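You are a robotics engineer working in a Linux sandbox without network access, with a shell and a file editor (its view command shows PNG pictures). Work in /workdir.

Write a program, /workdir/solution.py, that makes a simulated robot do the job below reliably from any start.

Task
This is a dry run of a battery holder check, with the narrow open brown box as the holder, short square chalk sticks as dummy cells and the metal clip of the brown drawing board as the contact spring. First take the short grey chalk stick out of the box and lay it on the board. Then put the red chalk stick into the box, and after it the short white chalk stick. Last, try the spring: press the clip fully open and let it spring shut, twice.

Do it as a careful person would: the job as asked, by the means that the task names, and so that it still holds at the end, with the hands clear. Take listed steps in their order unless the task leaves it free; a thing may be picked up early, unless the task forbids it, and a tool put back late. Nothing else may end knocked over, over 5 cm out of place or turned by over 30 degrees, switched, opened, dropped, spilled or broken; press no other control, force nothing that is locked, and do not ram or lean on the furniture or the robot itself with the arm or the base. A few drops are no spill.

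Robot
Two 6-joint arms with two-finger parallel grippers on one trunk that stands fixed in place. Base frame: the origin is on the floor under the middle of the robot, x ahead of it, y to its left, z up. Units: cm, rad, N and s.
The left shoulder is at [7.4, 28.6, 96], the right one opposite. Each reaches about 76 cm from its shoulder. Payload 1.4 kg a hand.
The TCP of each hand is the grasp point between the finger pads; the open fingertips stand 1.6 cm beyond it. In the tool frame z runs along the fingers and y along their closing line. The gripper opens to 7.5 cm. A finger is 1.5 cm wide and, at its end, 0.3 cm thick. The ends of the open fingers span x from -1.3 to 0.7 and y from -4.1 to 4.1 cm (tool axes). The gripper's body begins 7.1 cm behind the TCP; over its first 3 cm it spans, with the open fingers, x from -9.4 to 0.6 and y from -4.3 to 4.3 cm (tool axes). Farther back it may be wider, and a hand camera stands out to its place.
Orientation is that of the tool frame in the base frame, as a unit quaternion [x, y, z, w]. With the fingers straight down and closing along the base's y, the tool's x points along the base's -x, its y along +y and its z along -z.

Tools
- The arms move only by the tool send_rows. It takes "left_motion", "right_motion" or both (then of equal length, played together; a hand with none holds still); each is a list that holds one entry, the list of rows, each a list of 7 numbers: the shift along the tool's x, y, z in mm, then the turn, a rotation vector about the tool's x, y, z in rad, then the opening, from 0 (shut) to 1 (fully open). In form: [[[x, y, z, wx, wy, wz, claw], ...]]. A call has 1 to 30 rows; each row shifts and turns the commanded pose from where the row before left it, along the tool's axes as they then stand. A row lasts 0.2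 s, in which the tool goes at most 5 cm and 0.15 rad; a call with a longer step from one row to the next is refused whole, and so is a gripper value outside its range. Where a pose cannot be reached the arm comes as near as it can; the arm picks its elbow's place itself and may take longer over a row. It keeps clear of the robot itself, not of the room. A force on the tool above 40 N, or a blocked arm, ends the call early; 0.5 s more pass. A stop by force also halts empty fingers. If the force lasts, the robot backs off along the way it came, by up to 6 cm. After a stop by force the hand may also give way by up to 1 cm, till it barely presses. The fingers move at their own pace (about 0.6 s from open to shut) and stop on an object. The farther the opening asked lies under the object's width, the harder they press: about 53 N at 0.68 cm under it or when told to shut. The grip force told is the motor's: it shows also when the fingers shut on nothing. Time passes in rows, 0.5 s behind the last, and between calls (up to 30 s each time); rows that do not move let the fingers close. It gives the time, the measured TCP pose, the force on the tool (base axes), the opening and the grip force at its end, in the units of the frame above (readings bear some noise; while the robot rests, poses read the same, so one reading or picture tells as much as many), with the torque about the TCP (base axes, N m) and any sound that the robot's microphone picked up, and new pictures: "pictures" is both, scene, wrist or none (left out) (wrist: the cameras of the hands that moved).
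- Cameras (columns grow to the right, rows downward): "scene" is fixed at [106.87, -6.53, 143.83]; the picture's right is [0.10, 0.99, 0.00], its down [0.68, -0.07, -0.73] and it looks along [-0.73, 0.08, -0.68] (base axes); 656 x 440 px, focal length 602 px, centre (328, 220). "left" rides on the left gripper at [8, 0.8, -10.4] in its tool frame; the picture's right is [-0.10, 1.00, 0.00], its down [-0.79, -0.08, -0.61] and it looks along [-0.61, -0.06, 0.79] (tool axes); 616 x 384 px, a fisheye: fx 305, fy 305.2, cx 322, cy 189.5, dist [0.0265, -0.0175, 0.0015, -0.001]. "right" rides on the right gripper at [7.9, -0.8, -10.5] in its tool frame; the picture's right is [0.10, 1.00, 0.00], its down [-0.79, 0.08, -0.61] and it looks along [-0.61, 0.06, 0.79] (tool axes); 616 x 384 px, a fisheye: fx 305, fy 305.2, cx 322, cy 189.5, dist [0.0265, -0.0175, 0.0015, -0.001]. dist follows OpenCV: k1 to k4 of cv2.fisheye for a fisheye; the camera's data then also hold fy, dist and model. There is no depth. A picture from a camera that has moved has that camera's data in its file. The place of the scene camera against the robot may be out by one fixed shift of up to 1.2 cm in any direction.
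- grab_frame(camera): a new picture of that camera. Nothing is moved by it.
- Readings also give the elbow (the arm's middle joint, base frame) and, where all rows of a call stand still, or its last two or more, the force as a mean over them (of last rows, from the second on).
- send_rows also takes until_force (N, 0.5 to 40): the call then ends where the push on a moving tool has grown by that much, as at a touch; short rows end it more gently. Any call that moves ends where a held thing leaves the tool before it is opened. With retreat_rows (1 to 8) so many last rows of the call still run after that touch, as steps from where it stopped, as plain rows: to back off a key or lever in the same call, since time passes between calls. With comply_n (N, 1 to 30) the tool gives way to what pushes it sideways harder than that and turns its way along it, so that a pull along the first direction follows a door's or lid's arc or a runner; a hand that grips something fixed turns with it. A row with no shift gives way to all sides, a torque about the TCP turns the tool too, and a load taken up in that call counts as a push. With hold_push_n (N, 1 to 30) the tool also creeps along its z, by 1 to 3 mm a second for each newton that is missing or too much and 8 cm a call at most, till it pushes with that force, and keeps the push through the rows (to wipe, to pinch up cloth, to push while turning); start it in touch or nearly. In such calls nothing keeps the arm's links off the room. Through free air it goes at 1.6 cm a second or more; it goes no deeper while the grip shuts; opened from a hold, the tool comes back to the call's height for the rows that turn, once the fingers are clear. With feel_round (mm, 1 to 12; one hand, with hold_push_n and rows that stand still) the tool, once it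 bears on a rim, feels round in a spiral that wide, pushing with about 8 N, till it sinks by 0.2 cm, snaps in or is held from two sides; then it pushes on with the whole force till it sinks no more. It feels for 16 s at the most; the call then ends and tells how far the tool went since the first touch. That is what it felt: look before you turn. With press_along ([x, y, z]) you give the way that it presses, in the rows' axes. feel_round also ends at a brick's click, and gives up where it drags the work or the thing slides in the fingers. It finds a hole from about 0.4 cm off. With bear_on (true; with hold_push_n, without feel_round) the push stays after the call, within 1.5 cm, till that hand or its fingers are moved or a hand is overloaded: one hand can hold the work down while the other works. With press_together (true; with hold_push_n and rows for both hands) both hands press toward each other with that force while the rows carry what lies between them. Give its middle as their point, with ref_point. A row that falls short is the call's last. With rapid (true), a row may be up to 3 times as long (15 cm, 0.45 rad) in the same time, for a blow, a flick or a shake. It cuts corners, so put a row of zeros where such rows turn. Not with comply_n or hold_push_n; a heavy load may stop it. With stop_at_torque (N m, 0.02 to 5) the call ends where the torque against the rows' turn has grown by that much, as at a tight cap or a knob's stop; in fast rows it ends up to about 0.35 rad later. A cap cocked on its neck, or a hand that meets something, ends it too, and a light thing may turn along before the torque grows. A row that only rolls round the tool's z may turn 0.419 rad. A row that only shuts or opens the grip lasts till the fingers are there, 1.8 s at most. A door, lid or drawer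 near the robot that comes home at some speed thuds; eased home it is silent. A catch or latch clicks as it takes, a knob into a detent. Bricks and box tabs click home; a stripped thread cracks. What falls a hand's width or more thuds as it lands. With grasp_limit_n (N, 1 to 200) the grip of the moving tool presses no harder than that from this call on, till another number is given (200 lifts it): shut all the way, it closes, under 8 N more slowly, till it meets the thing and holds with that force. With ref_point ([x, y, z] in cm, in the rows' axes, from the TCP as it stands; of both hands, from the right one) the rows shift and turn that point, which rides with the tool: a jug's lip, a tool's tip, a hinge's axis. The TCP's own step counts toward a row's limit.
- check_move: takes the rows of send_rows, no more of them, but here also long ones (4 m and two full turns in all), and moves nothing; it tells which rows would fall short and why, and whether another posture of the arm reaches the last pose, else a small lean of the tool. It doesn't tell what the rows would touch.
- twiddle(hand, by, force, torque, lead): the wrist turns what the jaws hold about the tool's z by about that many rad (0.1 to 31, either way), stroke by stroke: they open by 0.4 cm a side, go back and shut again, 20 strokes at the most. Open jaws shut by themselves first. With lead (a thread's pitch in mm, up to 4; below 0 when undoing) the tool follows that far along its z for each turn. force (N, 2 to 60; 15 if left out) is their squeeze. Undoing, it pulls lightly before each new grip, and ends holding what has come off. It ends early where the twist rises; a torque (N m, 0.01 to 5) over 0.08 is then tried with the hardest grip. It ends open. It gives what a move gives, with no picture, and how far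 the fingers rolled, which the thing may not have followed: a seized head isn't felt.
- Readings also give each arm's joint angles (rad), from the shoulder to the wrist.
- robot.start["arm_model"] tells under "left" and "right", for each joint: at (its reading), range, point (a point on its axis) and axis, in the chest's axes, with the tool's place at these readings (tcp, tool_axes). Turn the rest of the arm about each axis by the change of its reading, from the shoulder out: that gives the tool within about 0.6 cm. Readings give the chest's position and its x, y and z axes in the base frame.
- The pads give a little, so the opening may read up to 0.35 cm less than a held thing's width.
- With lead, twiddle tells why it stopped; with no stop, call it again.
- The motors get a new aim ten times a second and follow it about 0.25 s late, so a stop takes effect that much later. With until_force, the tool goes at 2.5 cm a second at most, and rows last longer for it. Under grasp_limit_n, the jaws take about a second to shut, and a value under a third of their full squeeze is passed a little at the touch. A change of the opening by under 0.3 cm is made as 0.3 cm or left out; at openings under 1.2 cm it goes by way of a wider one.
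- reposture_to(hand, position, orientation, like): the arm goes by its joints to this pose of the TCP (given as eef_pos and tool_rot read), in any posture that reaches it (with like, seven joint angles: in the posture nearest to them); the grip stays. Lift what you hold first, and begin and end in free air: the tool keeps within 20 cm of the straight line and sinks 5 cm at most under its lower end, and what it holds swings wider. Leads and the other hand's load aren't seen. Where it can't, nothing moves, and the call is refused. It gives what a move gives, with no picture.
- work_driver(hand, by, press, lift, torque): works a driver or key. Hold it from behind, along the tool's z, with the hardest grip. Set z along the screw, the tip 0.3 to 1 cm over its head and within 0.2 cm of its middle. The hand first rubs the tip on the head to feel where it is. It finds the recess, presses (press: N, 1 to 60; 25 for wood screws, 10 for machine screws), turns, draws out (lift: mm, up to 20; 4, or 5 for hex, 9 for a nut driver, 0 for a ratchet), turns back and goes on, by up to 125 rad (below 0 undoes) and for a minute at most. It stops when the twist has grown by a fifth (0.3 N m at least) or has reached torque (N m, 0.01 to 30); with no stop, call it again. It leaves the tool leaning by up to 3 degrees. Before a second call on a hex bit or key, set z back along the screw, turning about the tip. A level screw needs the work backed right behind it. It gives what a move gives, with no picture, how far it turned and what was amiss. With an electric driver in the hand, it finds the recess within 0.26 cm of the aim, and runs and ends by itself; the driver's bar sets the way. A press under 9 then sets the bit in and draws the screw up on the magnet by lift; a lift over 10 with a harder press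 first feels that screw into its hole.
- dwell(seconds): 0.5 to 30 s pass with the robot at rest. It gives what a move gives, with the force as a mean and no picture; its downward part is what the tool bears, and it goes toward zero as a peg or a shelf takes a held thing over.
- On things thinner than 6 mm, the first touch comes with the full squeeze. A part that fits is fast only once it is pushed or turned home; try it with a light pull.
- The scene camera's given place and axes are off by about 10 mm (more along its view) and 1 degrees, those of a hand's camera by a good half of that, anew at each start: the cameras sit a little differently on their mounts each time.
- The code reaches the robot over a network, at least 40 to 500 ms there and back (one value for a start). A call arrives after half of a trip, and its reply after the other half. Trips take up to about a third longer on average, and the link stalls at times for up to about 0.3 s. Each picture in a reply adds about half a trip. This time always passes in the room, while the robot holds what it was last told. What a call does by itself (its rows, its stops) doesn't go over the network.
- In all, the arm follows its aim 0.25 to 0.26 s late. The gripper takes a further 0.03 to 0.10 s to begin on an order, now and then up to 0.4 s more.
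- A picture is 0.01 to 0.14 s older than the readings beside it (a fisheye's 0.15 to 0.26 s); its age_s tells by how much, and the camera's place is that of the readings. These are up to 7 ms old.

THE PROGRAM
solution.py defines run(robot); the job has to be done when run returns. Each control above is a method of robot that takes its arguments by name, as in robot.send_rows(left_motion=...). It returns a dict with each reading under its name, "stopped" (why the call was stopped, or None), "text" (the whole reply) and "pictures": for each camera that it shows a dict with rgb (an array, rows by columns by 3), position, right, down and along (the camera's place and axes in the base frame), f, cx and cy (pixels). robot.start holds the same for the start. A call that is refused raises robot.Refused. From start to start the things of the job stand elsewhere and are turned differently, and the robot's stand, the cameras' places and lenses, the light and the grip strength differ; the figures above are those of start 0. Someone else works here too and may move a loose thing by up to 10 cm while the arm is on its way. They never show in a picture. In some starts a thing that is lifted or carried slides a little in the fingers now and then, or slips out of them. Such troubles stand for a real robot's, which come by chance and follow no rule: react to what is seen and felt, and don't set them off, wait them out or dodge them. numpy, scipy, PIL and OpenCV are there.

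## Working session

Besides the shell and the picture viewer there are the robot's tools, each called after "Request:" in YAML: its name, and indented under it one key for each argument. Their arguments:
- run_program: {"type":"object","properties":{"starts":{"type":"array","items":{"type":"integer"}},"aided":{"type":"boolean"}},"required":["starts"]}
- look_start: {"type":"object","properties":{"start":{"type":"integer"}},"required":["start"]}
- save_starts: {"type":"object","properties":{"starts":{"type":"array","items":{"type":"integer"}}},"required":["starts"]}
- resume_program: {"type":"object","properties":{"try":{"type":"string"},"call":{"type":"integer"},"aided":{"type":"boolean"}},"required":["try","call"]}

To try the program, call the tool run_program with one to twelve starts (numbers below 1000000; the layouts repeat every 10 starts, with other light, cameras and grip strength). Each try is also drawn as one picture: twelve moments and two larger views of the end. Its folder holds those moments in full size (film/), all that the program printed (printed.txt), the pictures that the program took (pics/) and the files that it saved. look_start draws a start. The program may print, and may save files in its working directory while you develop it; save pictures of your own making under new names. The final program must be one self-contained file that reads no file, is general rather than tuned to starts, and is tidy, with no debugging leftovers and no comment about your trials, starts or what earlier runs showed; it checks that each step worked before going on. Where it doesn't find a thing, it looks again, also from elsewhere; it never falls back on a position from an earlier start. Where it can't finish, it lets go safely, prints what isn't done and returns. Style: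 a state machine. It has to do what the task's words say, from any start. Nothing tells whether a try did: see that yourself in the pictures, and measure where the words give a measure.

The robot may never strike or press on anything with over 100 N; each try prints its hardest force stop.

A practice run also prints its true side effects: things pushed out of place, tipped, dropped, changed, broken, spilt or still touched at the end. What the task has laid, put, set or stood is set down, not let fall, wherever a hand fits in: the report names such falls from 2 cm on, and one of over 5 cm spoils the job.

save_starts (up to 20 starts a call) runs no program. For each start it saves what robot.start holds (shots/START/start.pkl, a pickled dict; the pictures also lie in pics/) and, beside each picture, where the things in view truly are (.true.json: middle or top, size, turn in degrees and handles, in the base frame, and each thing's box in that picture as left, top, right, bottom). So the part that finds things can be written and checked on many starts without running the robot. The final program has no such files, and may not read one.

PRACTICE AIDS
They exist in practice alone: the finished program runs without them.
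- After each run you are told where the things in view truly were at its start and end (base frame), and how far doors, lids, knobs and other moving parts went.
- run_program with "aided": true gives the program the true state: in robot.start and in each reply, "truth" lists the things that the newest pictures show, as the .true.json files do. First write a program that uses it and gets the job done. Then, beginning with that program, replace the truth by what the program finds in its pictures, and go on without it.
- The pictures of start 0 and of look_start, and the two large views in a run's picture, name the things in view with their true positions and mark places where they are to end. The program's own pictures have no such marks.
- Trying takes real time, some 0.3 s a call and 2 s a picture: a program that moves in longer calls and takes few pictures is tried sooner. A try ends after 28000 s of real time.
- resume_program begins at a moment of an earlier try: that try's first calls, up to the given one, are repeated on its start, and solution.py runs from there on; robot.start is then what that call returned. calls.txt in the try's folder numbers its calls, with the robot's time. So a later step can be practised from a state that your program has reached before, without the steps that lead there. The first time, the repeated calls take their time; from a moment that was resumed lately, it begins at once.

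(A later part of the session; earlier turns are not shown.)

Request:
run_program:
  starts: [221,228]
  aided: true

```text
start 221: the program crashed; ended at 1398 s after 1486 calls; force stops 0; side effects: pastel sanguine is still touched; picture: runs/055_start221/film.png
truly, at the start (base frame, cm): grey pastel stick middle [58.0, -14.0, 76.5], turned 0.0 degrees; drawing board top [44.5, 14.1, 76.4], turned -178.0 degrees; sanguine pastel stick middle [40.9, -14.7, 76.3], turned 22.0 degrees; willow box top [58.0, -14.0, 76.1], turned -90.0 degrees; white pastel stick middle [51.6, -15.3, 76.3], turned 142.0 degrees; drawing board clip middle [45.1, -1.3, 77.4], turned to -0.0 degrees (shut 0.0, open 32.0); willow charcoal box middle [58.0, -14.0, 76.9], turned -90.0 degrees; drawing board middle [44.5, 12.9, 76.9], turned -178.0 degrees; soft charcoal pencil middle [71.7, -27.5, 76.3], turned -170.0 degrees; medium charcoal pencil middle [75.0, -28.6, 76.3], turned -168.0 degrees
truly, at the end (base frame, cm): grey pastel stick middle [58.0, -14.0, 76.5], turned 0.0 degrees; drawing board top [44.5, 14.1, 76.4], turned -178.0 degrees; sanguine pastel stick middle [40.9, -14.6, 76.3], turned 21.0 degrees; willow box top [58.0, -14.0, 76.1], turned -90.0 degrees; white pastel stick middle [51.6, -15.3, 76.3], turned 142.0 degrees; drawing board clip middle [45.1, -1.3, 77.4], turned to -0.0 degrees (shut 0.0, open 32.0); willow charcoal box middle [58.0, -14.0, 76.9], turned -90.0 degrees; drawing board middle [44.5, 12.9, 76.9], turned -178.0 degrees; soft charcoal pencil middle [71.7, -27.5, 76.3], turned -170.0 degrees; medium charcoal pencil middle [75.0, -28.6, 76.3], turned -168.0 degrees; paper blending stump middle [78.6, -22.9, 76.6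], turned 17.0 degrees; medium charcoal pencil middle [79.2, -13.6, 76.4], turned 107.0 degrees; pot sketch middle [80.2, -10.1, 76.0], its own corners [[65.9, 1.1, 76.0], [64.9, -19.9, 76.0], [94.6, -21.2, 76.0], [95.5, -0.3, 76.0]], 100% lying open; medium charcoal pencil middle [80.0, -26.7, 76.3], turned -168.0 degrees; soft charcoal pencil middle [80.6, -24.9, 76.3], turned -163.0 degrees; soft charcoal pencil middle [79.2, -30.4, 76.3], turned -170.0 degrees
truly, parts that move: drawing board clip turns from 0 (shut) to 32 (open) degrees: -0 at the start, -0 to -0 on the way, -0 at the end

 red stick 0.0 5:0.65/2.7 4:0.65/2.5 4:0.65/2.7 4:0.65/2.7 4:0.65/1.9 6:0.65/2.9 7:0.65/2.7 4:0.65/2.9 4:0.65/3.2 6:0.65/2.5 6:0.65/2.4 12:0.65/2.5 | up 0.65/2.2
 red stick 0.06 12:0.63/3.2 11:0.65/1.8 6:0.65/2.7 12:0.63/3.6 22:0.65/2.0 6:0.65/3.5 9:0.65/3.4 12:0.65/3.5 24:0.77/0.0 12:0.65/2.8 4:0.65/2.0 12:0.65/1.6 | up 0.65/1.2
 red stick 0.12 24:0.66/0.1 24:0.70/0.1 8:0.65/1.5 17:0.65/1.6 13:0.65/1.7 22:0.65/1.8 18:0.65/2.0 8:0.65/1.5 17:0.65/2.2 11:0.65/1.7 7:0.65/2.0 5:0.65/1.8 | up 0.65/2.1
 red stick -0.12 13:0.65/1.7 11:0.65/1.3 18:0.65/1.9 22:0.65/1.1 6:0.65/1.8 22:0.65/2.2 8:0.65/1.8 24:0.65/1.4 24:0.70/0.1 15:0.65/1.4 15:0.65/1.7 22:0.65/1.1 | up 0.65/1.3
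 red stick 0.24 1:0.66/3.3 2:0.70/2.7 7:0.70/2.7 6:0.70/2.1 7:0.70/3.1 4:0.71/1.8 1:0.68/3.6 3:0.70/2.6 6:0.71/1.6 1:0.68/4.0 3:0.70/2.6 5:0.68/3.1 | up 0.68/3.1
 red stick -0.3 1:0.70/3.0 5:0.70/3.5 4:0.70/2.6 5:0.70/2.4 6:0.70/2.9 5:0.70/2.4 5:0.71/2.3 1:0.68/4.2 4:0.70/3.8 3:0.71/1.8 1:0.70/3.0 5:0.70/3.0 | up 0.70/3.3
 red stick 0.36 1:0.70/5.6 4:0.73/2.3 1:0.71/3.5 1:0.70/4.5 1:0.70/5.2 5:0.71/2.8 1:0.70/3.8 3:0.70/4.5 4:0.73/2.4Traceback (most recent call last):
  File "<frozen runpy>", line 203, in _run_module_as_main
  File "<frozen runpy>", line 88, in _run_code
  File "solution.py", line 1476, in run
    N[0]=0; arm.pinch(); print(' %d:%.2f/%.1f'%(N[0],arm.opening,arm.squeeze),end='')
            ~~~~~~~~~^^
  File "solution.py", line 861, in pinch
    self.set_opening(middle + wrap(2 * self.opening - middle, 0.2) + 0.055)
    ~~~~~~~~~~~~~~~~^^^^^^^^^^^^^^^^^^^^^^^^^^^^^^^^^^^^^^^^^^^^^^^^^^^^^^^
  File "solution.py", line 1461, in set_opening
    l=self.opening; so(self,o)
                    ~~^^^^^^^^
  File "solution.py", line 850, in set_opening
    self.send([self.aim])
    ~~~~~~~~~^^^^^^^^^^^^
  File "solution.py", line 805, in send
    raise Setback(self.reply["stopped"])
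<run_path>.Setback: stopped in row 1 (right hand): the held thing left the tool; the commanded pose is now the measured one

start 228: the program crashed; ended at 2452 s after 2282 calls; force stops 0; side effects: pastel white is still touched; picture: runs/055_start228/film.png
truly, at the start (base frame, cm): grey pastel stick middle [58.0, -9.0, 76.5], turned 0.0 degrees; drawing board top [44.2, 22.5, 76.4], turned 172.0 degrees; sanguine pastel stick middle [49.0, -15.0, 76.3], turned 88.0 degrees; willow box top [58.0, -9.0, 76.1], turned -90.0 degrees; white pastel stick middle [34.7, -12.4, 76.3], turned -114.0 degrees; drawing board clip middle [42.1, 7.2, 77.4], turned to -0.0 degrees (shut 0.0, open 32.0); drawing board middle [44.0, 21.3, 76.9], turned 172.0 degrees; willow charcoal box middle [58.0, -9.0, 76.9], turned -90.0 degrees
truly, at the end (base frame, cm): grey pastel stick middle [58.0, -9.0, 76.5], turned 0.0 degrees; drawing board top [44.2, 22.5, 76.4], turned 172.0 degrees; sanguine pastel stick middle [48.9, -15.0, 76.3], turned 90.0 degrees; willow box top [58.0, -9.0, 76.1], turned -90.0 degrees; white pastel stick middle [35.0, -13.1, 76.3], turned -113.0 degrees; drawing board clip middle [42.1, 7.2, 77.4], turned to -0.0 degrees (shut 0.0, open 32.0); willow charcoal box middle [58.0, -9.0, 76.9], turned -90.0 degrees; drawing board middle [44.0, 21.3, 76.9], turned 172.0 degrees; medium charcoal pencil middle [79.2, -8.6, 76.4], turned 107.0 degrees
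truly, parts that move: drawing board clip turns from 0 (shut) to 32 (open) degrees: -0 at the start, -0 to -0 on the way, -0 at the end

 red stick 0.0 1:0.62/4.7 3:0.62/1.9 2:0.62/3.9 4:0.62/2.8 4:0.62/2.5 7:0.62/5.1 5:0.62/2.1 6:0.62/2.8 4:0.66/1.6 2:0.62/3.1 4:0.62/2.9 4:0.62/2.7 | up 0.62/2.1
 red stick 0.06 8:0.62/2.3 11:0.62/3.1 5:0.62/2.3 16:0.66/1.3 2:0.62/3.3 5:0.62/3.3 18:0.62/2.0 12:0.62/2.0 6:0.62/2.1 14:0.62/3.5 4:0.62/2.0 21:0.62/2.2 | up 0.62/2.0
 red stick -0.12 7:0.66/1.9 24:0.74/0.1 24:0.86/0.0 16:0.62/2.2 19:0.62/1.8 16:0.62/1.7 24:0.70/0.0 10:0.62/2.0 16:0.62/1.5 7:0.62/1.6 23:0.62/1.7 19:0.62/2.2 | up 0.62/1.6
 red stick -0.3 1:0.70/2.2 1:0.66/3.7 8:0.66/3.6 5:0.66/3.2 3:0.70/2.2 1:0.70/3.9 3:0.70/2.1 1:0.66/3.5 3:0.70/2.2 1:0.66/3.9 3:0.70/2.5 6:0.70/1.8 | up 0.70/0.1
 white stick 0.0 4:0.62/3.5 9:0.62/1.6 2:0.62/3.5 4:0.62/5.5 5:0.62/3.4 4:0.62/3.1 4:0.62/4.3 7:0.62/2.9 7:0.62/5.0 5:0.62/3.1 4:0.62/1.9 2:0.62/4.0 | up 0.62/3.1
 white stick 0.06 21:0.62/2.0 7:0.62/2.0 2:0.62/3.5 24:0.62/1.6 17:0.62/1.9 8:0.62/3.4 9:0.62/1.4 2:0.62/3.3 5:0.62/3.8 9:0.62/2.1 2:0.62/3.4 8:0.62/2.8 | up 0.62/3.3
 white stick 0.12 22:0.62/1.8 13:0.62/2.5 24:0.78/0.0 7:0.62/1.7 24:0.82/0.1 24:0.82/0.1 16:0.62/2.1 19:0.62/2.7 24:0.70/0.1 5:0.62/2.0 24:0.82/0.0 17:0.62/1.3 | up 0.62/1.8
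 white stick -0.12 19:0.66/1.2 24:0.74/0.0 16:0.62/1.3 24:0.70/0.1 22:0.62/1.8 24:0.70/0.1 22:0.62/1.5 16:0.62/1.2 24:0.66/0.2 22:0.62/2.3 10:0.62/1.4 24:0.78/0.0 | up 0.78/0.1
 white stick 0.24 1:0.66/3.3 2:0.70/2.1 5:0.70/1.7 1:0.66/3.3 7:0.70/1.5 1:0.66/3.4 3:0.70/2.3 7:0.70/1.6 2:0.70/1.7Traceback (most recent call last):
  File "<frozen runpy>", line 203, in _run_module_as_main
  File "<frozen runpy>", line 88, in _run_code
  File "solution.py", line 1476, in run
    N[0]=0; arm.pinch(); print(' %d:%.2f/%.1f'%(N[0],arm.opening,arm.squeeze),end='')
            ~~~~~~~~~^^
  File "solution.py", line 861, in pinch
    self.set_opening(middle + wrap(2 * self.opening - middle, 0.2) + 0.055)
    ~~~~~~~~~~~~~~~~^^^^^^^^^^^^^^^^^^^^^^^^^^^^^^^^^^^^^^^^^^^^^^^^^^^^^^^
  File "solution.py", line 1461, in set_opening
    l=self.opening; so(self,o)
                    ~~^^^^^^^^
  File "solution.py", line 850, in set_opening
    self.send([self.aim])
    ~~~~~~~~~^^^^^^^^^^^^
  File "solution.py", line 805, in send
    raise Setback(self.reply["stopped"])
<run_path>.Setback: stopped in row 1 (right hand): the held thing left the tool; the commanded pose is now the measured one
```

```bash
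cd /workdir && wc -l src/*.py && cat dev/build.sh && cat src/d_arm.py
```

```text
  150 src/a_geometry.py
  321 src/b_views.py
  183 src/c_things.py
  242 src/d_arm.py
  217 src/e_bench.py
  336 src/f_job.py
 1449 total
#!/bin/bash
cd /workdir; cat src/a_geometry.py <(echo; echo) src/b_views.py <(echo; echo) src/c_things.py src/d_arm.py "$@" > solution.py
# -------------------------------------------------------------------------------------- arms

class Setback(Exception):
    """A step did not work and has to be tried again."""


@dataclass(frozen=True, eq=False)
class Stance:
    """Where the point between the fingertips is to be, and how the hand is to stand there."""

    tip: np.ndarray
    heading: float
    pitch: float = 0.0
    roll: float = 0.0

    @property
    def tool(self):
        return attitude(self.heading, self.pitch, self.roll)

    def moved(self, shift):
        return replace(self, tip=self.tip + shift)

    def at_height(self, z):
        return self.moved((z - self.tip[2]) * UP)

    def fingers(self, opening):
        """Points all over the fingers' lower ends."""
        sections = finger_sections(opening)[:, :4]
        rings = np.concatenate(np.linspace(sections[:, :-1], sections[:, 1:], 6), axis=1)
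        points = np.linspace(rings[:, :, :2], rings[:, :, 2:], 6).reshape(-1, 3)
        return self.tip + (points - TIP) @ self.tool.T

    def resting_on(self, z, opening):
        return self.moved((z - self.fingers(opening)[:, 2].min()) * UP)


class Arm:
    """One arm, steered by the true pose of its fingertips, with its joints' friction made up for."""

    FRICTION = np.radians([0.17, 0.8, 0.4, 0.25, 0.2, 0.3])  # how far each joint trails its aim
    STIFFNESS = np.array([8000, 8000, 8000, 1000, 1000, 1000])  # N cm for each rad
    MAX_SWING, MAX_PITCH = 1.8, 0.8
    LEANS = list(itertools.product(np.arange(0, 0.75, 0.06), np.arange(0, 0.55, 0.06)))  # pitch, roll

    def __init__(self, robot, side, survey):
        self.robot, self.side, self.survey = robot, side, survey
        self.kinematics = survey.kinematics[side]
        self.outside = 1 if side == "left" else -1
        self.read(robot.start)
        self.aim, self.aim_known, self.claw = self.q, False, FULL_OPENING
        self.own_shift = np.zeros(3)  # what the last picture added to the arm's model
        self.stance = Stance(self.tip, 0.0)

    def read(self, reply):
        self.reply = reply
        self.q = np.array(reply[f"{self.side}_joint angles"])[self.kinematics.joints]
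        self.opening, self.squeeze = reply[f"{self.side}_gripper_width"], reply[f"{self.side}_grasp_force"]

    @property
    def offsets(self):
        return self.survey.arm(self.side)[0]

    @property
    def shift(self):
        return self.survey.arm(self.side)[3] + self.own_shift

    @property
    def tip(self):
        return self.pose(self.q)[0]

    @property
    def here(self):
        return replace(self.stance, tip=self.tip)

    def pose(self, q):
        tcp, tool = self.kinematics.forward(q + self.offsets)
        return tcp + tool @ TIP + self.shift, tool

    def solve(self, stance):
        seed, bearing = self.q.copy(), self.kinematics.bearing(stance.tip)
        seed[[0, 5]] = self.kinematics.axes[0, 2] * np.array([bearing, wrap(bearing - stance.heading)])
        return self.kinematics.inverse(stance.tip - self.shift - stance.tool @ TIP, stance.tool, seed, self.offsets)

    def swing(self, stance):
        """How far the hand is turned against the arm."""
        return wrap(self.kinematics.bearing(stance.tip) - stance.heading)

    def leanings(self, stance):
        """The stance with ever more lean away from the shoulder."""
        leans = np.add(self.LEANS, (stance.pitch, abs(stance.roll)))
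        for pitch, roll in sorted(leans, key=lambda lean: np.hypot(*lean) + 0.6 * lean[1]):
            if pitch < self.MAX_PITCH:
                yield replace(stance, pitch=pitch, roll=np.copysign(roll, stance.roll or self.swing(stance)))

    def reaching(self, stance):
        """The stance with the least lean that brings it, and the way up from it, well into reach; or None."""
        if abs(self.swing(stance)) > self.MAX_SWING:
            return None
        return next((leaned for leaned in self.leanings(stance)
                     if all(self.solve(leaned.moved(rise * UP)) is not None for rise in (LOW_HOVER, 0.0))), None)

    def joints_for(self, stance):
        for q in map(self.solve, self.leanings(stance)):
            if q is not None:
                return q
        raise Setback(f"a pose is out of the {self.side} arm's reach")

    def is_over(self, stance):
        return flat_distance(stance.tip, self.tip) < 0.8 and abs(stance.heading - self.stance.heading) < 0.15

    def path(self, first, last, speed):
        """Joint angles, row by row, that take the fingertips along a straight line."""
        (start, start_tool), (end, end_tool) = self.pose(first), self.pose(last)
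        angle = max(np.linalg.norm(turn_vector(end_tool @ start_tool.T)), np.abs(last - first).max() / 1.2)
        count = int(np.ceil(max(np.linalg.norm(end - start) / (speed * ROW_TIME), angle / 0.11, 1)))
        for share in np.arange(1, count + 1) / count:
            q = first + share * (last - first)
            for _ in range(4):
                tcp, tool, axes, points = self.kinematics.chain(q + self.offsets)
                tip = tcp + tool @ TIP
                error = start + share * (end - start) - tip - self.shift
                q = q + np.linalg.pinv(np.cross(axes, tip - points).T) @ error
                q = np.clip(q, self.kinematics.low, self.kinematics.high)
            yield q

    def eased(self, aims):
        """The aims, with more put between those that lie too far apart for one row."""
        for first, last in zip([self.aim] + aims, aims):
            (start, start_tool), (end, end_tool) = self.kinematics.forward(first), self.kinematics.forward(last)
            size = max(np.linalg.norm(end - start) / 4.0, np.linalg.norm(turn_vector(end_tool @ start_tool.T)) / 0.135)
            yield from np.linspace(first, last, int(size) + 2)[1:]

    def send(self, aims, **options):
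        """Plays joint aims as rows. Raises Setback if the arm is stopped."""
        aims = list(self.eased(aims))
        while aims:
            rows, poses = [], [self.kinematics.forward(aim) for aim in [self.aim] + aims[:30]]
            for (start, start_tool), (end, end_tool) in zip(poses, poses[1:]):
                step = np.r_[10 * (end - start) @ start_tool, turn_vector(start_tool.T @ end_tool)]
                rows.append([*step.tolist(), self.claw / FULL_OPENING])
            self.read(self.robot.send_rows(**{f"{self.side}_motion": [rows]}, **options))
            self.aim, aims = aims[:30][-1], aims[30:]
            if self.reply["stopped"] or "out of reach" in self.reply["text"]:
                self.aim_known = False
            if self.reply["stopped"]:
                self.aim, self.stance = self.q, self.here
                raise Setback(self.reply["stopped"])

    def go(self, *stances, speed=12.0, opening=None):
        """Moves through the stances on straight lines and comes to rest."""
        self.claw = self.claw if opening is None else opening
        q, lead, aims = self.q, np.clip(self.aim - self.q, -self.FRICTION, self.FRICTION), []
        for goal in [self.joints_for(stance) for stance in stances]:
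            for step in self.path(q, goal, speed):
                lead = np.clip(lead + 5 * (step - q), -self.FRICTION, self.FRICTION)
                q = step
                aims.append(q + lead)
        self.stance = stances[-1]
        self.send(aims + aims[-1:])

    def travel(self, stance, level, **options):
        """Goes from free air to a stance, crossing no lower than the given height."""
        if not self.aim_known:
            self.settle_aim()
        way = []
        if flat_distance(stance.tip, self.tip) > 2 or abs(stance.heading - self.stance.heading) > 0.3:
            way = [end.at_height(level) for end in (self.here, stance) if end.tip[2] < level - 0.3]
        self.go(*way, stance, **options)

    def bear(self, stance, force):
        """Aims at a stance, and beyond it by as much as makes the fingertips push straight down with the force."""
        q = self.joints_for(stance)
        tcp, tool, axes, points = self.kinematics.chain(q + self.offsets)
        torques = np.cross(axes, tcp + tool @ TIP - points) @ (-force * UP)
        self.send(list(np.linspace(self.aim, q + torques / self.STIFFNESS, 4)[1:]))

    def touch_down(self, stance):
        """Lowers the fingertips till they bear lightly on what is under them. Returns how far above the stance."""
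        self.go(stance.moved(0.8 * UP), stance.moved(-0.2 * UP), speed=4.0)
        for _ in range(3):
            z = min(self.tip[2], stance.tip[2])
            self.bear(stance.at_height(z), TOUCH_FORCE)
            if self.tip[2] > z - 0.45:
                break
        return self.tip[2] - stance.tip[2]

    def let_up(self):
        self.send([self.q])

    def set_opening(self, opening):
        self.claw = min(opening, FULL_OPENING)
        self.send([self.aim])

    def pinch(self):
        """Closes to about a stick's width till the fingers bear on it lightly: the gripper's full force breaks chalk.

        The gripper moves by whole millimetres, which count double when it is nearly shut. It squeezes fully if it
        meets a thing well above the opening asked, so the opening asked is a little over where it will land.
        """
        middle = STICK_SIDE + 0.035 + 0.3 * min(abs(self.stance.roll), 0.15)
        for attempt in range(PINCH_TRIES):
            self.set_opening(LOOSE_OPENING + 0.1 * (attempt % 3))
            self.set_opening(middle + wrap(2 * self.opening - middle, 0.2) + 0.055)
            if self.squeeze > PINCH_FORCE - 0.04 * attempt or self.opening < STICK_SIDE - 0.03:
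                return

    def rise(self, z, **options):
        """Goes straight up to a height, and makes up for it if the arm hangs short of it."""
        self.go(self.here.at_height(max(z, self.tip[2])), **options)
        if self.tip[2] < z - 0.4:
            self.send([self.aim + self.joints_for(self.stance) - self.q] * 2)

    def settle_aim(self):
        """Makes the commanded pose known again by an absolute move to where the hand is."""
        tcp, tool = self.kinematics.forward(self.q)
        self.aim, like = self.q, np.zeros(7)
        like[self.kinematics.joints] = self.q
        self.read(self.robot.reposture_to(hand=self.side, position=tcp.tolist(), like=like.tolist(),
                                          orientation=Rotation.from_matrix(tool).as_quat().tolist()))
        self.aim_known = True

    def park(self):
        rest = Stance(self.kinematics.points[0] + [19, 10 * self.outside, 5], 0.0)
        if np.linalg.norm(self.tip - rest.tip) > 3:
            self.travel(rest, self.survey.table_z + 10, speed=15.0, opening=FULL_OPENING)

    def picture(self):
        """A picture from the resting hand, placed by the arm's model."""
        self.send([self.aim], pictures="wrist")
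        view = View(self.reply["pictures"][self.side], self.side, self.q, self.opening)
        self.survey.pose(view)
        view.mask_hand()
        return view

    def surveyed_picture(self):
        """A picture whose place is refined by the table's grain, and the hand's with it."""
        view = self.picture()
        self.survey.add(view)
        self.own_shift = self.own_shift + view.tcp + view.tool @ TIP - self.tip
        return view
```

```bash
cd /workdir && cat src/f_job.py
```

```text
# --------------------------------------------------------------------------------------- job

REVIEW, PRESS = "look over the sticks", "press the clip fully open and let it spring shut"


class Job:
    """The state machine: each state is a method that returns the next one, or None at the end."""

    TRIES = 10

    def __init__(self, robot):
        self.robot = robot
        kinematics = {side: Kinematics(robot.start, side) for side in ("left", "right")}
        self.survey = Survey(kinematics)
        self.arms = {side: Arm(robot, side, self.survey) for side in kinematics}
        self.bench = Bench(self.survey)
        self.arm = self.arms["right"]
        self.agenda = [GREY, RED, WHITE, REVIEW, PRESS, PRESS, REVIEW]
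        self.kind = self.grip = self.target = None
        self.setbacks = 0

    def run(self):
        state = self.begin
        while state:
            try:
                state = state()
            except (Setback, self.robot.Refused) as reason:
                print(f"Setback in {state.__name__}: {reason}")
                self.setbacks += 1
                state = self.recover if self.setbacks <= self.TRIES else self.give_up

    # States of the job as a whole.

    def begin(self):
        for arm in self.arms.values():
            arm.park()
        self.survey.begin(View(self.robot.grab_frame(camera="scene")["pictures"]["scene"]))
        for kind in (BOARD, BOX):
            self.bench.discover(self.survey.scene, kind, WORK_MIDDLE, WORK_HALF_SIZE)
        box = self.bench.things.get(BOX)
        self.calibrate(box.foot + [-8, -5, 0] if box else WORK_MIDDLE + [0, -18, 0])
        for kind in (BOARD, BOX, RED, WHITE):
            self.bench.things.pop(kind, None)
            for view in self.survey.views:
                if self.bench.discover(view, kind, WORK_MIDDLE, WORK_HALF_SIZE):
                    break
        return self.choose_step

    def choose_step(self):
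        if not self.agenda:
            return self.finish
        if self.agenda[0] in STICKS:
            self.kind = self.agenda[0]
            return self.find_stick
        return self.review if self.agenda[0] == REVIEW else self.find_clip

    def tick_off(self):
        del self.agenda[0]
        self.setbacks = 0
        return self.choose_step

    def review(self):
        """Puts every stick that the scene camera does not plainly show in its place back on the agenda."""
        scene = self.overview()
        for kind in STICKS:
            near = self.bench.things.get(kind, self.bench.things.get(HOMES[kind]))
            if near:
                self.bench.discover(scene, kind, near.foot, 5)
        self.agenda[1:1] = [kind for kind in STICKS if not (kind in self.bench.confirmed and self.bench.in_place(kind))]
        DEBUG("review", *self.bench.things.values(), len(self.agenda))
        return self.tick_off

    def recover(self):
        """Takes the job up again where it stands: with the stick if it is still held, else with a free hand."""
        if self.bench.held:
            self.lift_clear()
            with suppress(Setback):
                self.look_at_hold()
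                if HOMES[self.kind] in self.bench.things and self.setbacks % 3:
                    return self.carry
        self.let_go()
        return self.choose_step if self.survey.knows("right") else self.begin

    def finish(self):
        for arm in self.arms.values():
            arm.park()
        print("The job is done.")

    def give_up(self):
        with suppress(Setback, self.robot.Refused):
            self.let_go()
            self.arm.park()
        for step in self.agenda:
            print("Not done:", f"take the {step.name} to the {HOMES[step].name}" if step in STICKS else step)

    # States that move a stick.

    def find_stick(self):
        self.take_arm(self.arms["right"])
        for kind in (BOARD, BOX):
            if kind not in self.bench.things:
                self.inspect(kind)
        return self.tick_off if self.lies_in_place() else self.align_with_stick

    def align_with_stick(self):
        self.known(HOMES[self.kind])
        self.grip = plan_grip(self.arm, self.bench, self.known(self.kind))
        for _ in range(4):
            hover = self.grip.stance.moved(LOW_HOVER * UP)
            hover = hover.at_height(max(hover.tip[2], self.level_over(hover.tip, hover.tip)))
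            self.arm.travel(hover, self.survey.table_z + HIGH_HOVER, speed=8.0, opening=self.grip.opening)
            self.look()
            self.grip = plan_grip(self.arm, self.bench, self.seen(self.kind))
            if self.arm.is_over(self.grip.stance):
                return self.grasp
        raise Setback(f"the hand does not come to rest over the {self.kind.name}")

    def grasp(self):
        self.arm.claw = self.grip.opening
        if self.arm.touch_down(self.grip.stance) > 0.9:
            raise Setback(f"the fingers do not get down beside the {self.kind.name}")
        self.arm.let_up()
        self.arm.pinch()
        if self.arm.squeeze < HOLD_FORCE:
            raise Setback(f"the fingers do not take hold of the {self.kind.name}")
        self.bench.held = self.kind
        return self.lift

    def lift(self):
        self.lift_clear()
        self.look_at_hold()
        return self.carry

    def carry(self):
        home, view = HOMES[self.kind], None
        plan = plan_onto_board if home is BOARD else plan_into_box
        for _ in range(5):
            self.known(home)
            self.target = plan(self.arm, self.bench, self.grip)
            if view and self.arm.is_over(self.target):
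                if self.bench.shows_home(view, self.kind, self.target.tip):
                    return self.set_down
                del self.bench.things[home]
                raise Setback(f"the {home.name} is not seen under the hand")
            self.carry_over(self.target)
            view = self.look_at_hold()
        raise Setback(f"the hand does not come to rest over the {home.name}")

    def set_down(self):
        if self.arm.touch_down(self.target) > 1.0:
            raise Setback(f"the {self.kind.name} does not get down to the {HOMES[self.kind].name}")
        self.release()
        return self.check_laid

    def check_laid(self):
        if not self.lies_in_place():
            raise Setback(f"the {self.kind.name} does not lie where it should")
        return self.tick_off

    # States that try the clip.

    def find_clip(self):
        self.take_arm(self.arms["left"])
        if BOARD not in self.bench.things:
            self.inspect(BOARD)
        self.calibrate(self.known(BOARD).world([BOARD.length / 2, 0, 0]))
        for attempt in range(5):
            self.target = plan_press(self.arm, self.seen(BOARD) if attempt else self.known(BOARD))
            if attempt and self.arm.is_over(self.target):
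                return self.press_clip
            self.arm.travel(self.target.moved(2.5 * UP), self.survey.table_z + HIGH_HOVER, speed=8.0, opening=0.0)
            self.look()
        raise Setback("the hand does not come to rest over the clip")

    def press_clip(self):
        """Presses ever harder till the jaw has risen and rises no more. A press cut short counts if it was full."""
        board = self.known(BOARD)
        self.arm.touch_down(self.target)
        top, shut, rises = self.target.at_height(self.arm.tip[2]), jaw_height(self.arm.picture(), board), [0.0, 0.0]
        with suppress(Setback):
            for force in PRESS_FORCES:
                sunk = top.tip[2] - self.arm.tip[2]
                if sunk > CLIP_STROKE[1] + 0.9:
                    break
                outward = CLIP_STROKE[0] * ramp(sunk, -0.3, CLIP_STROKE[1])
                self.arm.bear(top.moved(outward * unit(board.yaw) - sunk * UP), force)
                rises.append(max(rises[-1], jaw_height(self.arm.picture(), board) - shut))
                DEBUG("press", force, board.local(self.arm.tip), rises[-1], self.arm.reply["left_force"])
                if rises[-1] > 0.7 * JAW_RISE and rises[-1] - rises[-3] < 0.1:
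                    return self.release_clip
        if rises[-1] < 0.87 * JAW_RISE:
            raise Setback("the clip does not open fully")
        return self.release_clip

    def release_clip(self):
        self.arm.go(self.target.moved(2.5 * UP), speed=20.0)
        height = jaw_height(self.look(), self.known(BOARD))
        DEBUG("released", height)
        if not abs(height - JAW_SHUT) < 0.6:
            raise Setback("the clip is not seen shut")
        return self.tick_off

    # Looking.

    def look(self):
        view = self.arm.surveyed_picture()
        self.bench.update(view)
        DEBUG("look", view, self)
        return view

    def known(self, kind):
        if kind not in self.bench.things:
            raise Setback(f"the {kind.name} is not where it was")
        return self.bench.things[kind]

    def seen(self, kind):
        if kind not in self.bench.confirmed:
            self.bench.things.pop(kind, None)
        return self.known(kind)

    def overview(self):
        """A scene picture with the arms out of the way, in which the board and the box are found anew."""
        self.arm.park()
        scene = self.survey.scene_view(self.robot.grab_frame(camera="scene")["pictures"]["scene"])
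        self.bench.confirmed.clear()
        for kind in (BOARD, BOX):
            self.bench.discover(scene, kind, WORK_MIDDLE, WORK_HALF_SIZE)
        return scene

    def look_down_on(self, point, height, turned=0.0):
        kinematics = self.arm.kinematics
        heading = kinematics.bearing(point) + turned
        tip = np.r_[point[:2], self.survey.table_z + height] - 0.4 * height * unit(heading)
        radius = kinematics.radius(tip)
        tip += (np.clip(radius, *LOOKING_RADII) - radius) * unit(kinematics.bearing(tip))
        self.arm.travel(Stance(tip, heading), self.survey.table_z + HIGH_HOVER, opening=FULL_OPENING)
        return self.look()

    def calibrate(self, point):
        """Takes pictures around a point till the arm and its camera are well known."""
        for shift, height, turned in CALIBRATION_VIEWS:
            if self.survey.knows(self.arm.side):
                return
            self.look_down_on(point + np.multiply(shift, [1, self.arm.outside, 1]), height, turned * self.arm.outside)
        if not self.survey.knows(self.arm.side):
            raise Setback(f"the {self.arm.side} hand's pictures do not match the scene")

    def inspect(self, kind):
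        """Sees a thing from close by, searching the table for it if it is not where it was."""
        for point, turned in self.places_to_look(kind):
            view = self.look_down_on(point, max(HIGH_HOVER, kind.length / 2), turned)
            if self.bench.discover(view, kind, point, 14):
                return
            self.bench.things.pop(kind, None)
        raise Setback(f"the {kind.name} is not to be seen")

    def places_to_look(self, kind):
        """Its last known place, then what the scene camera suggests, then all these and the table from the sides."""
        last = self.bench.things.get(kind, self.bench.things.get(BOX) if kind is GREY else None)
        places = [last.foot] if last else []
        yield from ((place, 0.0) for place in places)
        hints = [thing.foot for thing in self.bench.sightings(self.overview(), kind, WORK_MIDDLE, WORK_HALF_SIZE)]
        yield from ((place, 0.0) for place in hints)
        yield from itertools.product(places + hints[:1], (1.0, -1.0))
        yield from itertools.product([WORK_MIDDLE + [0, y, 0] for y in (-28, -14, 0, 14)], (0.7, -0.7))

    def lies_in_place(self):
        """Looks at the stick: at an end wall from two sides, since one that leans on the wall seems to turn."""
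        self.inspect(self.kind)
        if not self.bench.in_place(self.kind) or not self.bench.at_end_wall(self.kind):
            return self.bench.in_place(self.kind)
        stick, yaws = self.bench.things[self.kind], []
        for turned in (0.0, 1.0):
            if self.bench.discover(self.look_down_on(stick.foot, HIGH_HOVER, turned), self.kind, stick.foot, 3):
                yaws.append(self.bench.things[self.kind].yaw)
        return len(yaws) == 2 and abs(wrap(yaws[1] - yaws[0], np.pi)) < 0.12

    def look_at_hold(self):
        """Checks by feel or by sight that the stick is still held, and sees how far it has slid along the fingers."""
        view, as_taken = self.arm.surveyed_picture(), Stance(np.zeros(3), 0.0, self.grip.stance.pitch)
        from_hand, expected = view.with_hand_at(as_taken.tool), self.grip.stick_at(as_taken)
        stick = fit(from_hand, expected, 1.2)
        visible = stick.score > SURE and stick.seen > 0.15
        DEBUG("hold", stick, expected.local(stick.foot), self.grip.ahead, self.arm.squeeze)
        self.bench.things[self.kind] = self.grip.stick_at(self.arm.here)
        if self.arm.squeeze < HOLD_FORCE and not (visible and flat_distance(stick.foot, expected.foot) < 0.7):
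            self.bench.held = None
            raise Setback(f"the {self.kind.name} has slipped out of the fingers")
        if visible:
            self.grip = replace(self.grip, ahead=stick.foot[0])
        from_hand.mask(replace(stick if visible else expected, scale=1.3).corners())
        self.bench.update(view)
        DEBUG("look", view, self)
        return view

    # Handling.

    def take_arm(self, arm):
        if arm is not self.arm:
            self.arm.park()
            self.arm = arm

    def level_over(self, start, end):
        """The lowest height at which a held stick clears the box and the clip between two points."""
        way = np.linspace(start, end, 40)
        near_clip = any(part.inset(way).max() > -3.5 for part in self.bench.clip_parts()[1:])
        return self.survey.table_z + (OVER_CLIP if near_clip else LOW_HOVER)

    def lift_clear(self):
        self.arm.rise(self.level_over(self.arm.tip, self.arm.tip), speed=4.0)

    def carry_over(self, stance):
        hover = stance.at_height(self.level_over(stance.tip, stance.tip))
        self.arm.travel(hover, self.level_over(self.arm.tip, stance.tip), speed=8.0)

    def release(self):
        self.bench.things[self.kind], self.bench.held = self.grip.stick_at(self.arm.here), None
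        self.arm.let_up()
        self.arm.set_opening(LOOSE_OPENING)
        self.arm.rise(self.survey.table_z + LOW_HOVER, speed=4.0)

    def let_go(self):
        """Sets down what the hand holds, and lifts the hand into free air."""
        if self.bench.held:
            stance = plan_put_down(self.arm, self.bench, self.grip)
            self.lift_clear()
            self.carry_over(stance)
            self.arm.touch_down(stance)
            self.release()
        elif self.arm.opening > 0.1:
            self.arm.set_opening(max(self.arm.opening, LOOSE_OPENING))
        self.arm.rise(self.survey.table_z + HIGH_HOVER, speed=6.0)


def run(robot):
    Job(robot).run()
```

```bash
cd /workdir && cat src/e_bench.py
```

```text
# ------------------------------------------------------------------------ what lies where

class Bench:
    """The latest known places of the things on the table. The board's yaw points to its clip."""

    def __init__(self, survey):
        self.survey, self.things = survey, {}
        self.held, self.confirmed = None, set()  # the stick in the hand; what the last picture showed beyond doubt

    def support_z(self, point):
        rises = [rise for kind, rise in ((BOX, BOX_WALL), (BOARD, BOARD.height))
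                 if kind in self.things and self.things[kind].inset(point) > 0]
        return self.survey.table_z + max(rises, default=0.0)

    def refit(self, view, thing, reach):
        if thing.kind not in STICKS:
            return fit(view, thing.at_height(self.survey.table_z), reach, self.things.get(BOARD))
        thing = thing.at_height(self.support_z(thing.foot))
        box = self.things.get(BOX)
        fits = [fit(view, replace(thing, shaded=shaded), reach, box) for shaded in (False, True)]
        stick = max(fits, key=lambda fitted: fitted.score - 0.2 * fitted.shaded)
        inside = scored(view, self.within_walls(stick), box)
        return inside if inside.score > stick.score - 0.25 else stick

    def within_walls(self, stick):
        """A stick in the box, moved as far as it takes to lie between the walls, which may hide its ends."""
        box = self.things.get(BOX)
        if box is None or box.inset(stick.foot) < 0.3:
            return stick
        room = np.array([BOX.length, BOX.width]) / 2 - BOX_WALL
        askew = wrap(stick.yaw - box.yaw - np.pi / 2, np.pi)
        if stick.kind is GREY and abs(askew) < 0.15:
            stick = replace(stick, yaw=stick.yaw - askew)
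        middle = box.local(stick.foot)
        play = np.maximum(room - (box.local(stick.corners()) - middle)[:, :2].max(0), 0)
        return replace(stick, foot=box.world([*np.clip(middle[:2], -play, play), middle[2]]))

    def sightings(self, view, kind, middle, half_size):
        """What looks like the kind of thing in a square of the table, the most convincing first."""
        found = [self.refit(view, guess, 0.6 if kind in STICKS else 1.5)
                 for guess in candidates(view, kind, middle, half_size, self.survey.table_z)]
        if kind is BOARD:
            found = [facing_clip(view, board) for board in found]
        found = [thing for thing in found if thing.score > LIKELY and thing.seen > 0.3 and self.plausible(thing)]
        return sorted(found, key=lambda thing: -thing.score)

    def plausible(self, thing):
        if min(arm.radius(thing.foot) for arm in self.survey.kinematics.values()) > FARTHEST:
            return False
        if thing.kind not in STICKS:
            return True
        on_clip = thing.kind is not RED and any(part.inset(thing.foot) > -0.5 for part in self.clip_parts())
        return not on_clip and all(other.inset(thing.foot) < 0 for other in self.other_sticks(thing.kind)
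                                   if other.score > SURE)

    def update(self, view):
        """Follows the things that a wrist picture shows well, and forgets those that have left their place."""
        self.confirmed.clear()
        for kind in (BOARD, BOX, *STICKS):
            thing = self.things.get(kind)
            if thing is None or kind is self.held or flat_distance(thing.foot, view.place) > 20 + kind.length / 2:
                continue
            fitted = self.refit(view, thing, 1.2)
            if fitted.seen < (0.4 if kind in STICKS else 0.15):
                continue
            if fitted.score > SURE and (fitted.pinned or flat_distance(fitted.foot, thing.foot) < 0.7):
                self.confirm(fitted)
            elif not self.discover(view, kind, thing.foot, 14) and fitted.seen > 0.7 and fitted.score < LIKELY:
                del self.things[kind]

    def discover(self, view, kind, middle, half_size):
        """Takes the thing's place from a picture if that is beyond doubt."""
        for thing in self.sightings(view, kind, middle, half_size + kind.length / 2)[:1]:
            if thing.score > SURE and thing.seen > 0.45 and (thing.pinned or kind is GREY):
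                self.confirm(thing)
                return True
        return False

    def confirm(self, thing):
        self.things[thing.kind] = thing
        self.confirmed.add(thing.kind)

    def shows_home(self, view, kind, point):
        """Whether the picture bears out that a stick's home is at the point. The board's edges may be out of sight."""
        if HOMES[kind] is BOX:
            return BOX in self.confirmed
        brown, shown = view.sample(flat_grid(point, 4, 0.5, point[2]), view.colours["brown"], view.shown)
        DEBUG("brown", (brown * shown).sum() / shown.sum(), shown.mean())
        return (brown * shown).sum() > 0.6 * shown.sum()

    def other_sticks(self, kind):
        return [self.things[other] for other in STICKS if other is not kind and other in self.things]

    def clip_parts(self):
        return [self.things[BOARD].part(*part) for part in CLIP_PARTS] if BOARD in self.things else []

    def obstacles(self, kind):
        """All that stands up around a stick."""
        things = self.other_sticks(kind) + self.clip_parts()
        if BOX in self.things:
            x, y = (BOX.length - BOX_WALL) / 2, (BOX.width - BOX_WALL) / 2
            things += [self.things[BOX].part(sign * x, 0, BOX_WALL, BOX.width, BOX.height) for sign in (-1, 1)]
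            things += [self.things[BOX].part(0, sign * y, BOX.length, BOX_WALL, BOX.height) for sign in (-1, 1)]
        return things

    def in_place(self, kind):
        """Whether a stick lies wholly in or on what it is meant for."""
        stick, home = self.things.get(kind), self.things.get(HOMES[kind])
        if stick is None or home is None:
            return False
        return home.inset(stick.corners()).min() > (1.0 if home.kind is BOARD else -0.1)

    def at_end_wall(self, kind):
        along = self.things[HOMES[kind]].local(self.things[kind].corners())[:, 0]
        return HOMES[kind] is BOX and np.abs(along).max() > BOX.length / 2 - 0.3


def clearance(points, obstacles):
    return min((obstacle.gap(points) for obstacle in obstacles), default=np.inf)


@dataclass(frozen=True)
class Grip:
    """How to take a stick. Its middle then lies `ahead` of the fingertips, and its underside `below` them."""

    kind: Kind
    stance: Stance
    opening: float
    ahead: float
    below: float

    def stick_at(self, stance):
        return Thing(self.kind, stance.tip + self.ahead * unit(stance.heading) - self.below * UP, stance.heading)

    def rooms(self, stance, obstacles):
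        """The room that the held stick and the loosened fingers have at a stance."""
        edges = np.linspace(*np.split(self.stick_at(stance).corners(), 2), 20).reshape(-1, 3)
        return np.array([clearance(edges, obstacles), clearance(stance.fingers(LOOSE_OPENING), obstacles)])


def plan_grip(arm, bench, stick):
    """The reachable grip across a stick that leaves the fingers most room."""
    obstacles, options = bench.obstacles(stick.kind), []
    if BOARD in bench.things and bench.things[BOARD].inset(stick.foot) < 0:
        obstacles.append(bench.things[BOARD])
    for heading in (wrap(stick.yaw), wrap(stick.yaw + np.pi)):
        facing = np.cos(heading - arm.kinematics.bearing(stick.foot)) > 0.7
        least_pitch = 0.3 if stick.kind is GREY and facing else 0.0
        middle = arm.reaching(Stance(stick.foot, heading, least_pitch))
        if middle is None:
            continue
        for ahead, opening in itertools.product(np.arange(-1.5, 1.6, 0.25), (2.8, 2.0, 1.5)):
            stance = middle.moved(-ahead * unit(heading)).resting_on(stick.foot[2], opening)
            room = min(clearance(stance.fingers(opening), obstacles), 0.8)
            merit = (room + 0.15 * opening - 0.2 * abs(ahead) - abs(middle.roll)
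                     - 0.3 * min(abs(heading - arm.stance.heading), 1.0) + 0.1 * arm.is_over(stance))
            options.append((merit, Grip(stick.kind, stance, opening, ahead, stance.tip[2] - stick.foot[2])))
    if not options:
        raise Setback(f"the {stick.kind.name} is out of reach")
    return max(options, key=lambda option: option[0])[1]


def plan_into_box(arm, bench, grip):
    """The stance that lays the held stick along the box, clear of all else and toward one end."""
    box, obstacles, options = bench.things[BOX], bench.obstacles(grip.kind), []
    floor = bench.support_z(box.foot)
    for heading, end in itertools.product((wrap(box.yaw), wrap(box.yaw + np.pi)), (-1, 1)):
        farthest = box.world([4.0 * end, 0, 0]) + [0.7, 0, 0] - grip.ahead * unit(heading)
        leaned = arm.reaching(Stance(farthest, heading, grip.stance.pitch))
        if leaned is None:
            continue
        for along, across in itertools.product(np.arange(0, 4.3, 0.25), np.arange(-1.25, 1.3, 0.25)):
            tip = box.world([along * end, across, 0]) - grip.ahead * unit(heading)
            stance = replace(leaned, tip=tip).resting_on(floor, STICK_SIDE)
            rooms = grip.rooms(stance, obstacles)
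            merit = (min(rooms.min(), 0.8) + 0.1 * np.minimum(rooms, 1.2).sum() + 0.15 * along * (grip.kind is RED)
                     - 0.5 * abs(leaned.roll) - 3 * (leaned.pitch - grip.stance.pitch)
                     - 0.4 * min(abs(heading - arm.stance.heading), 1.0) + 0.25 * arm.is_over(stance))
            options.append((merit, stance))
    if not options:
        raise Setback("the box is out of reach")
    return max(options, key=lambda option: option[0])[1]


def plan_onto_board(arm, bench, grip):
    """The reachable stance that lays the held stick on the board: right under the hand, or else near the middle."""
    board, obstacles = bench.things[BOARD], bench.obstacles(grip.kind)
    grid = board_grid(board, np.arange(-12, 12.1, 1.5), np.arange(-7.5, 7.6, 1.5), BOARD.height).reshape(-1, 3)
    spots = [grip.stick_at(arm.here).at_height(grid[0, 2]).foot]
    spots += sorted(grid, key=lambda spot: 0.01 * np.linalg.norm(spot - board.foot) - board.inset(spot))
    spots = [spot for spot in spots if board.inset(spot) > 4.5 and clearance(spot[None], obstacles) > 5.5]
    for more_pitch, spot in itertools.product((0.0, 0.12, 0.25), spots):
        heading = arm.kinematics.bearing(spot)
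        stance = Stance(spot - grip.ahead * unit(heading), heading, grip.stance.pitch + more_pitch)
        if all(arm.solve(stance.moved(shift)) is not None for shift in (LOW_HOVER * UP, unit(heading))):
            return stance.resting_on(spot[2], STICK_SIDE)
    raise Setback("the board is out of reach")


def plan_put_down(arm, bench, grip):
    """The stance that lays the held stick where it was taken or, if it is tight there, nearer to the shoulder."""
    back, obstacles = -unit(arm.kinematics.bearing(grip.stance.tip)), bench.obstacles(grip.kind)
    stances = [grip.stance.moved(distance * back) for distance in np.arange(0.0, 12.0, 1.5)]
    stance = max(stances, key=lambda stance: min(*grip.rooms(stance, obstacles), 0.6))
    return stance.resting_on(bench.support_z(stance.tip), STICK_SIDE)


def plan_press(arm, board):
    """The stance that sets the shut fingers on the clip's tail, with the hand's camera over its jaw if it can be."""
    tail = board.world(CLIP_TOUCH)
    bearing = arm.kinematics.bearing(tail)
    stance = arm.reaching(Stance(tail, bearing + np.clip(wrap(board.yaw - bearing), -1.75, 1.75)))
    if stance is None:
        raise Setback("the clip is out of reach")
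    return stance
```

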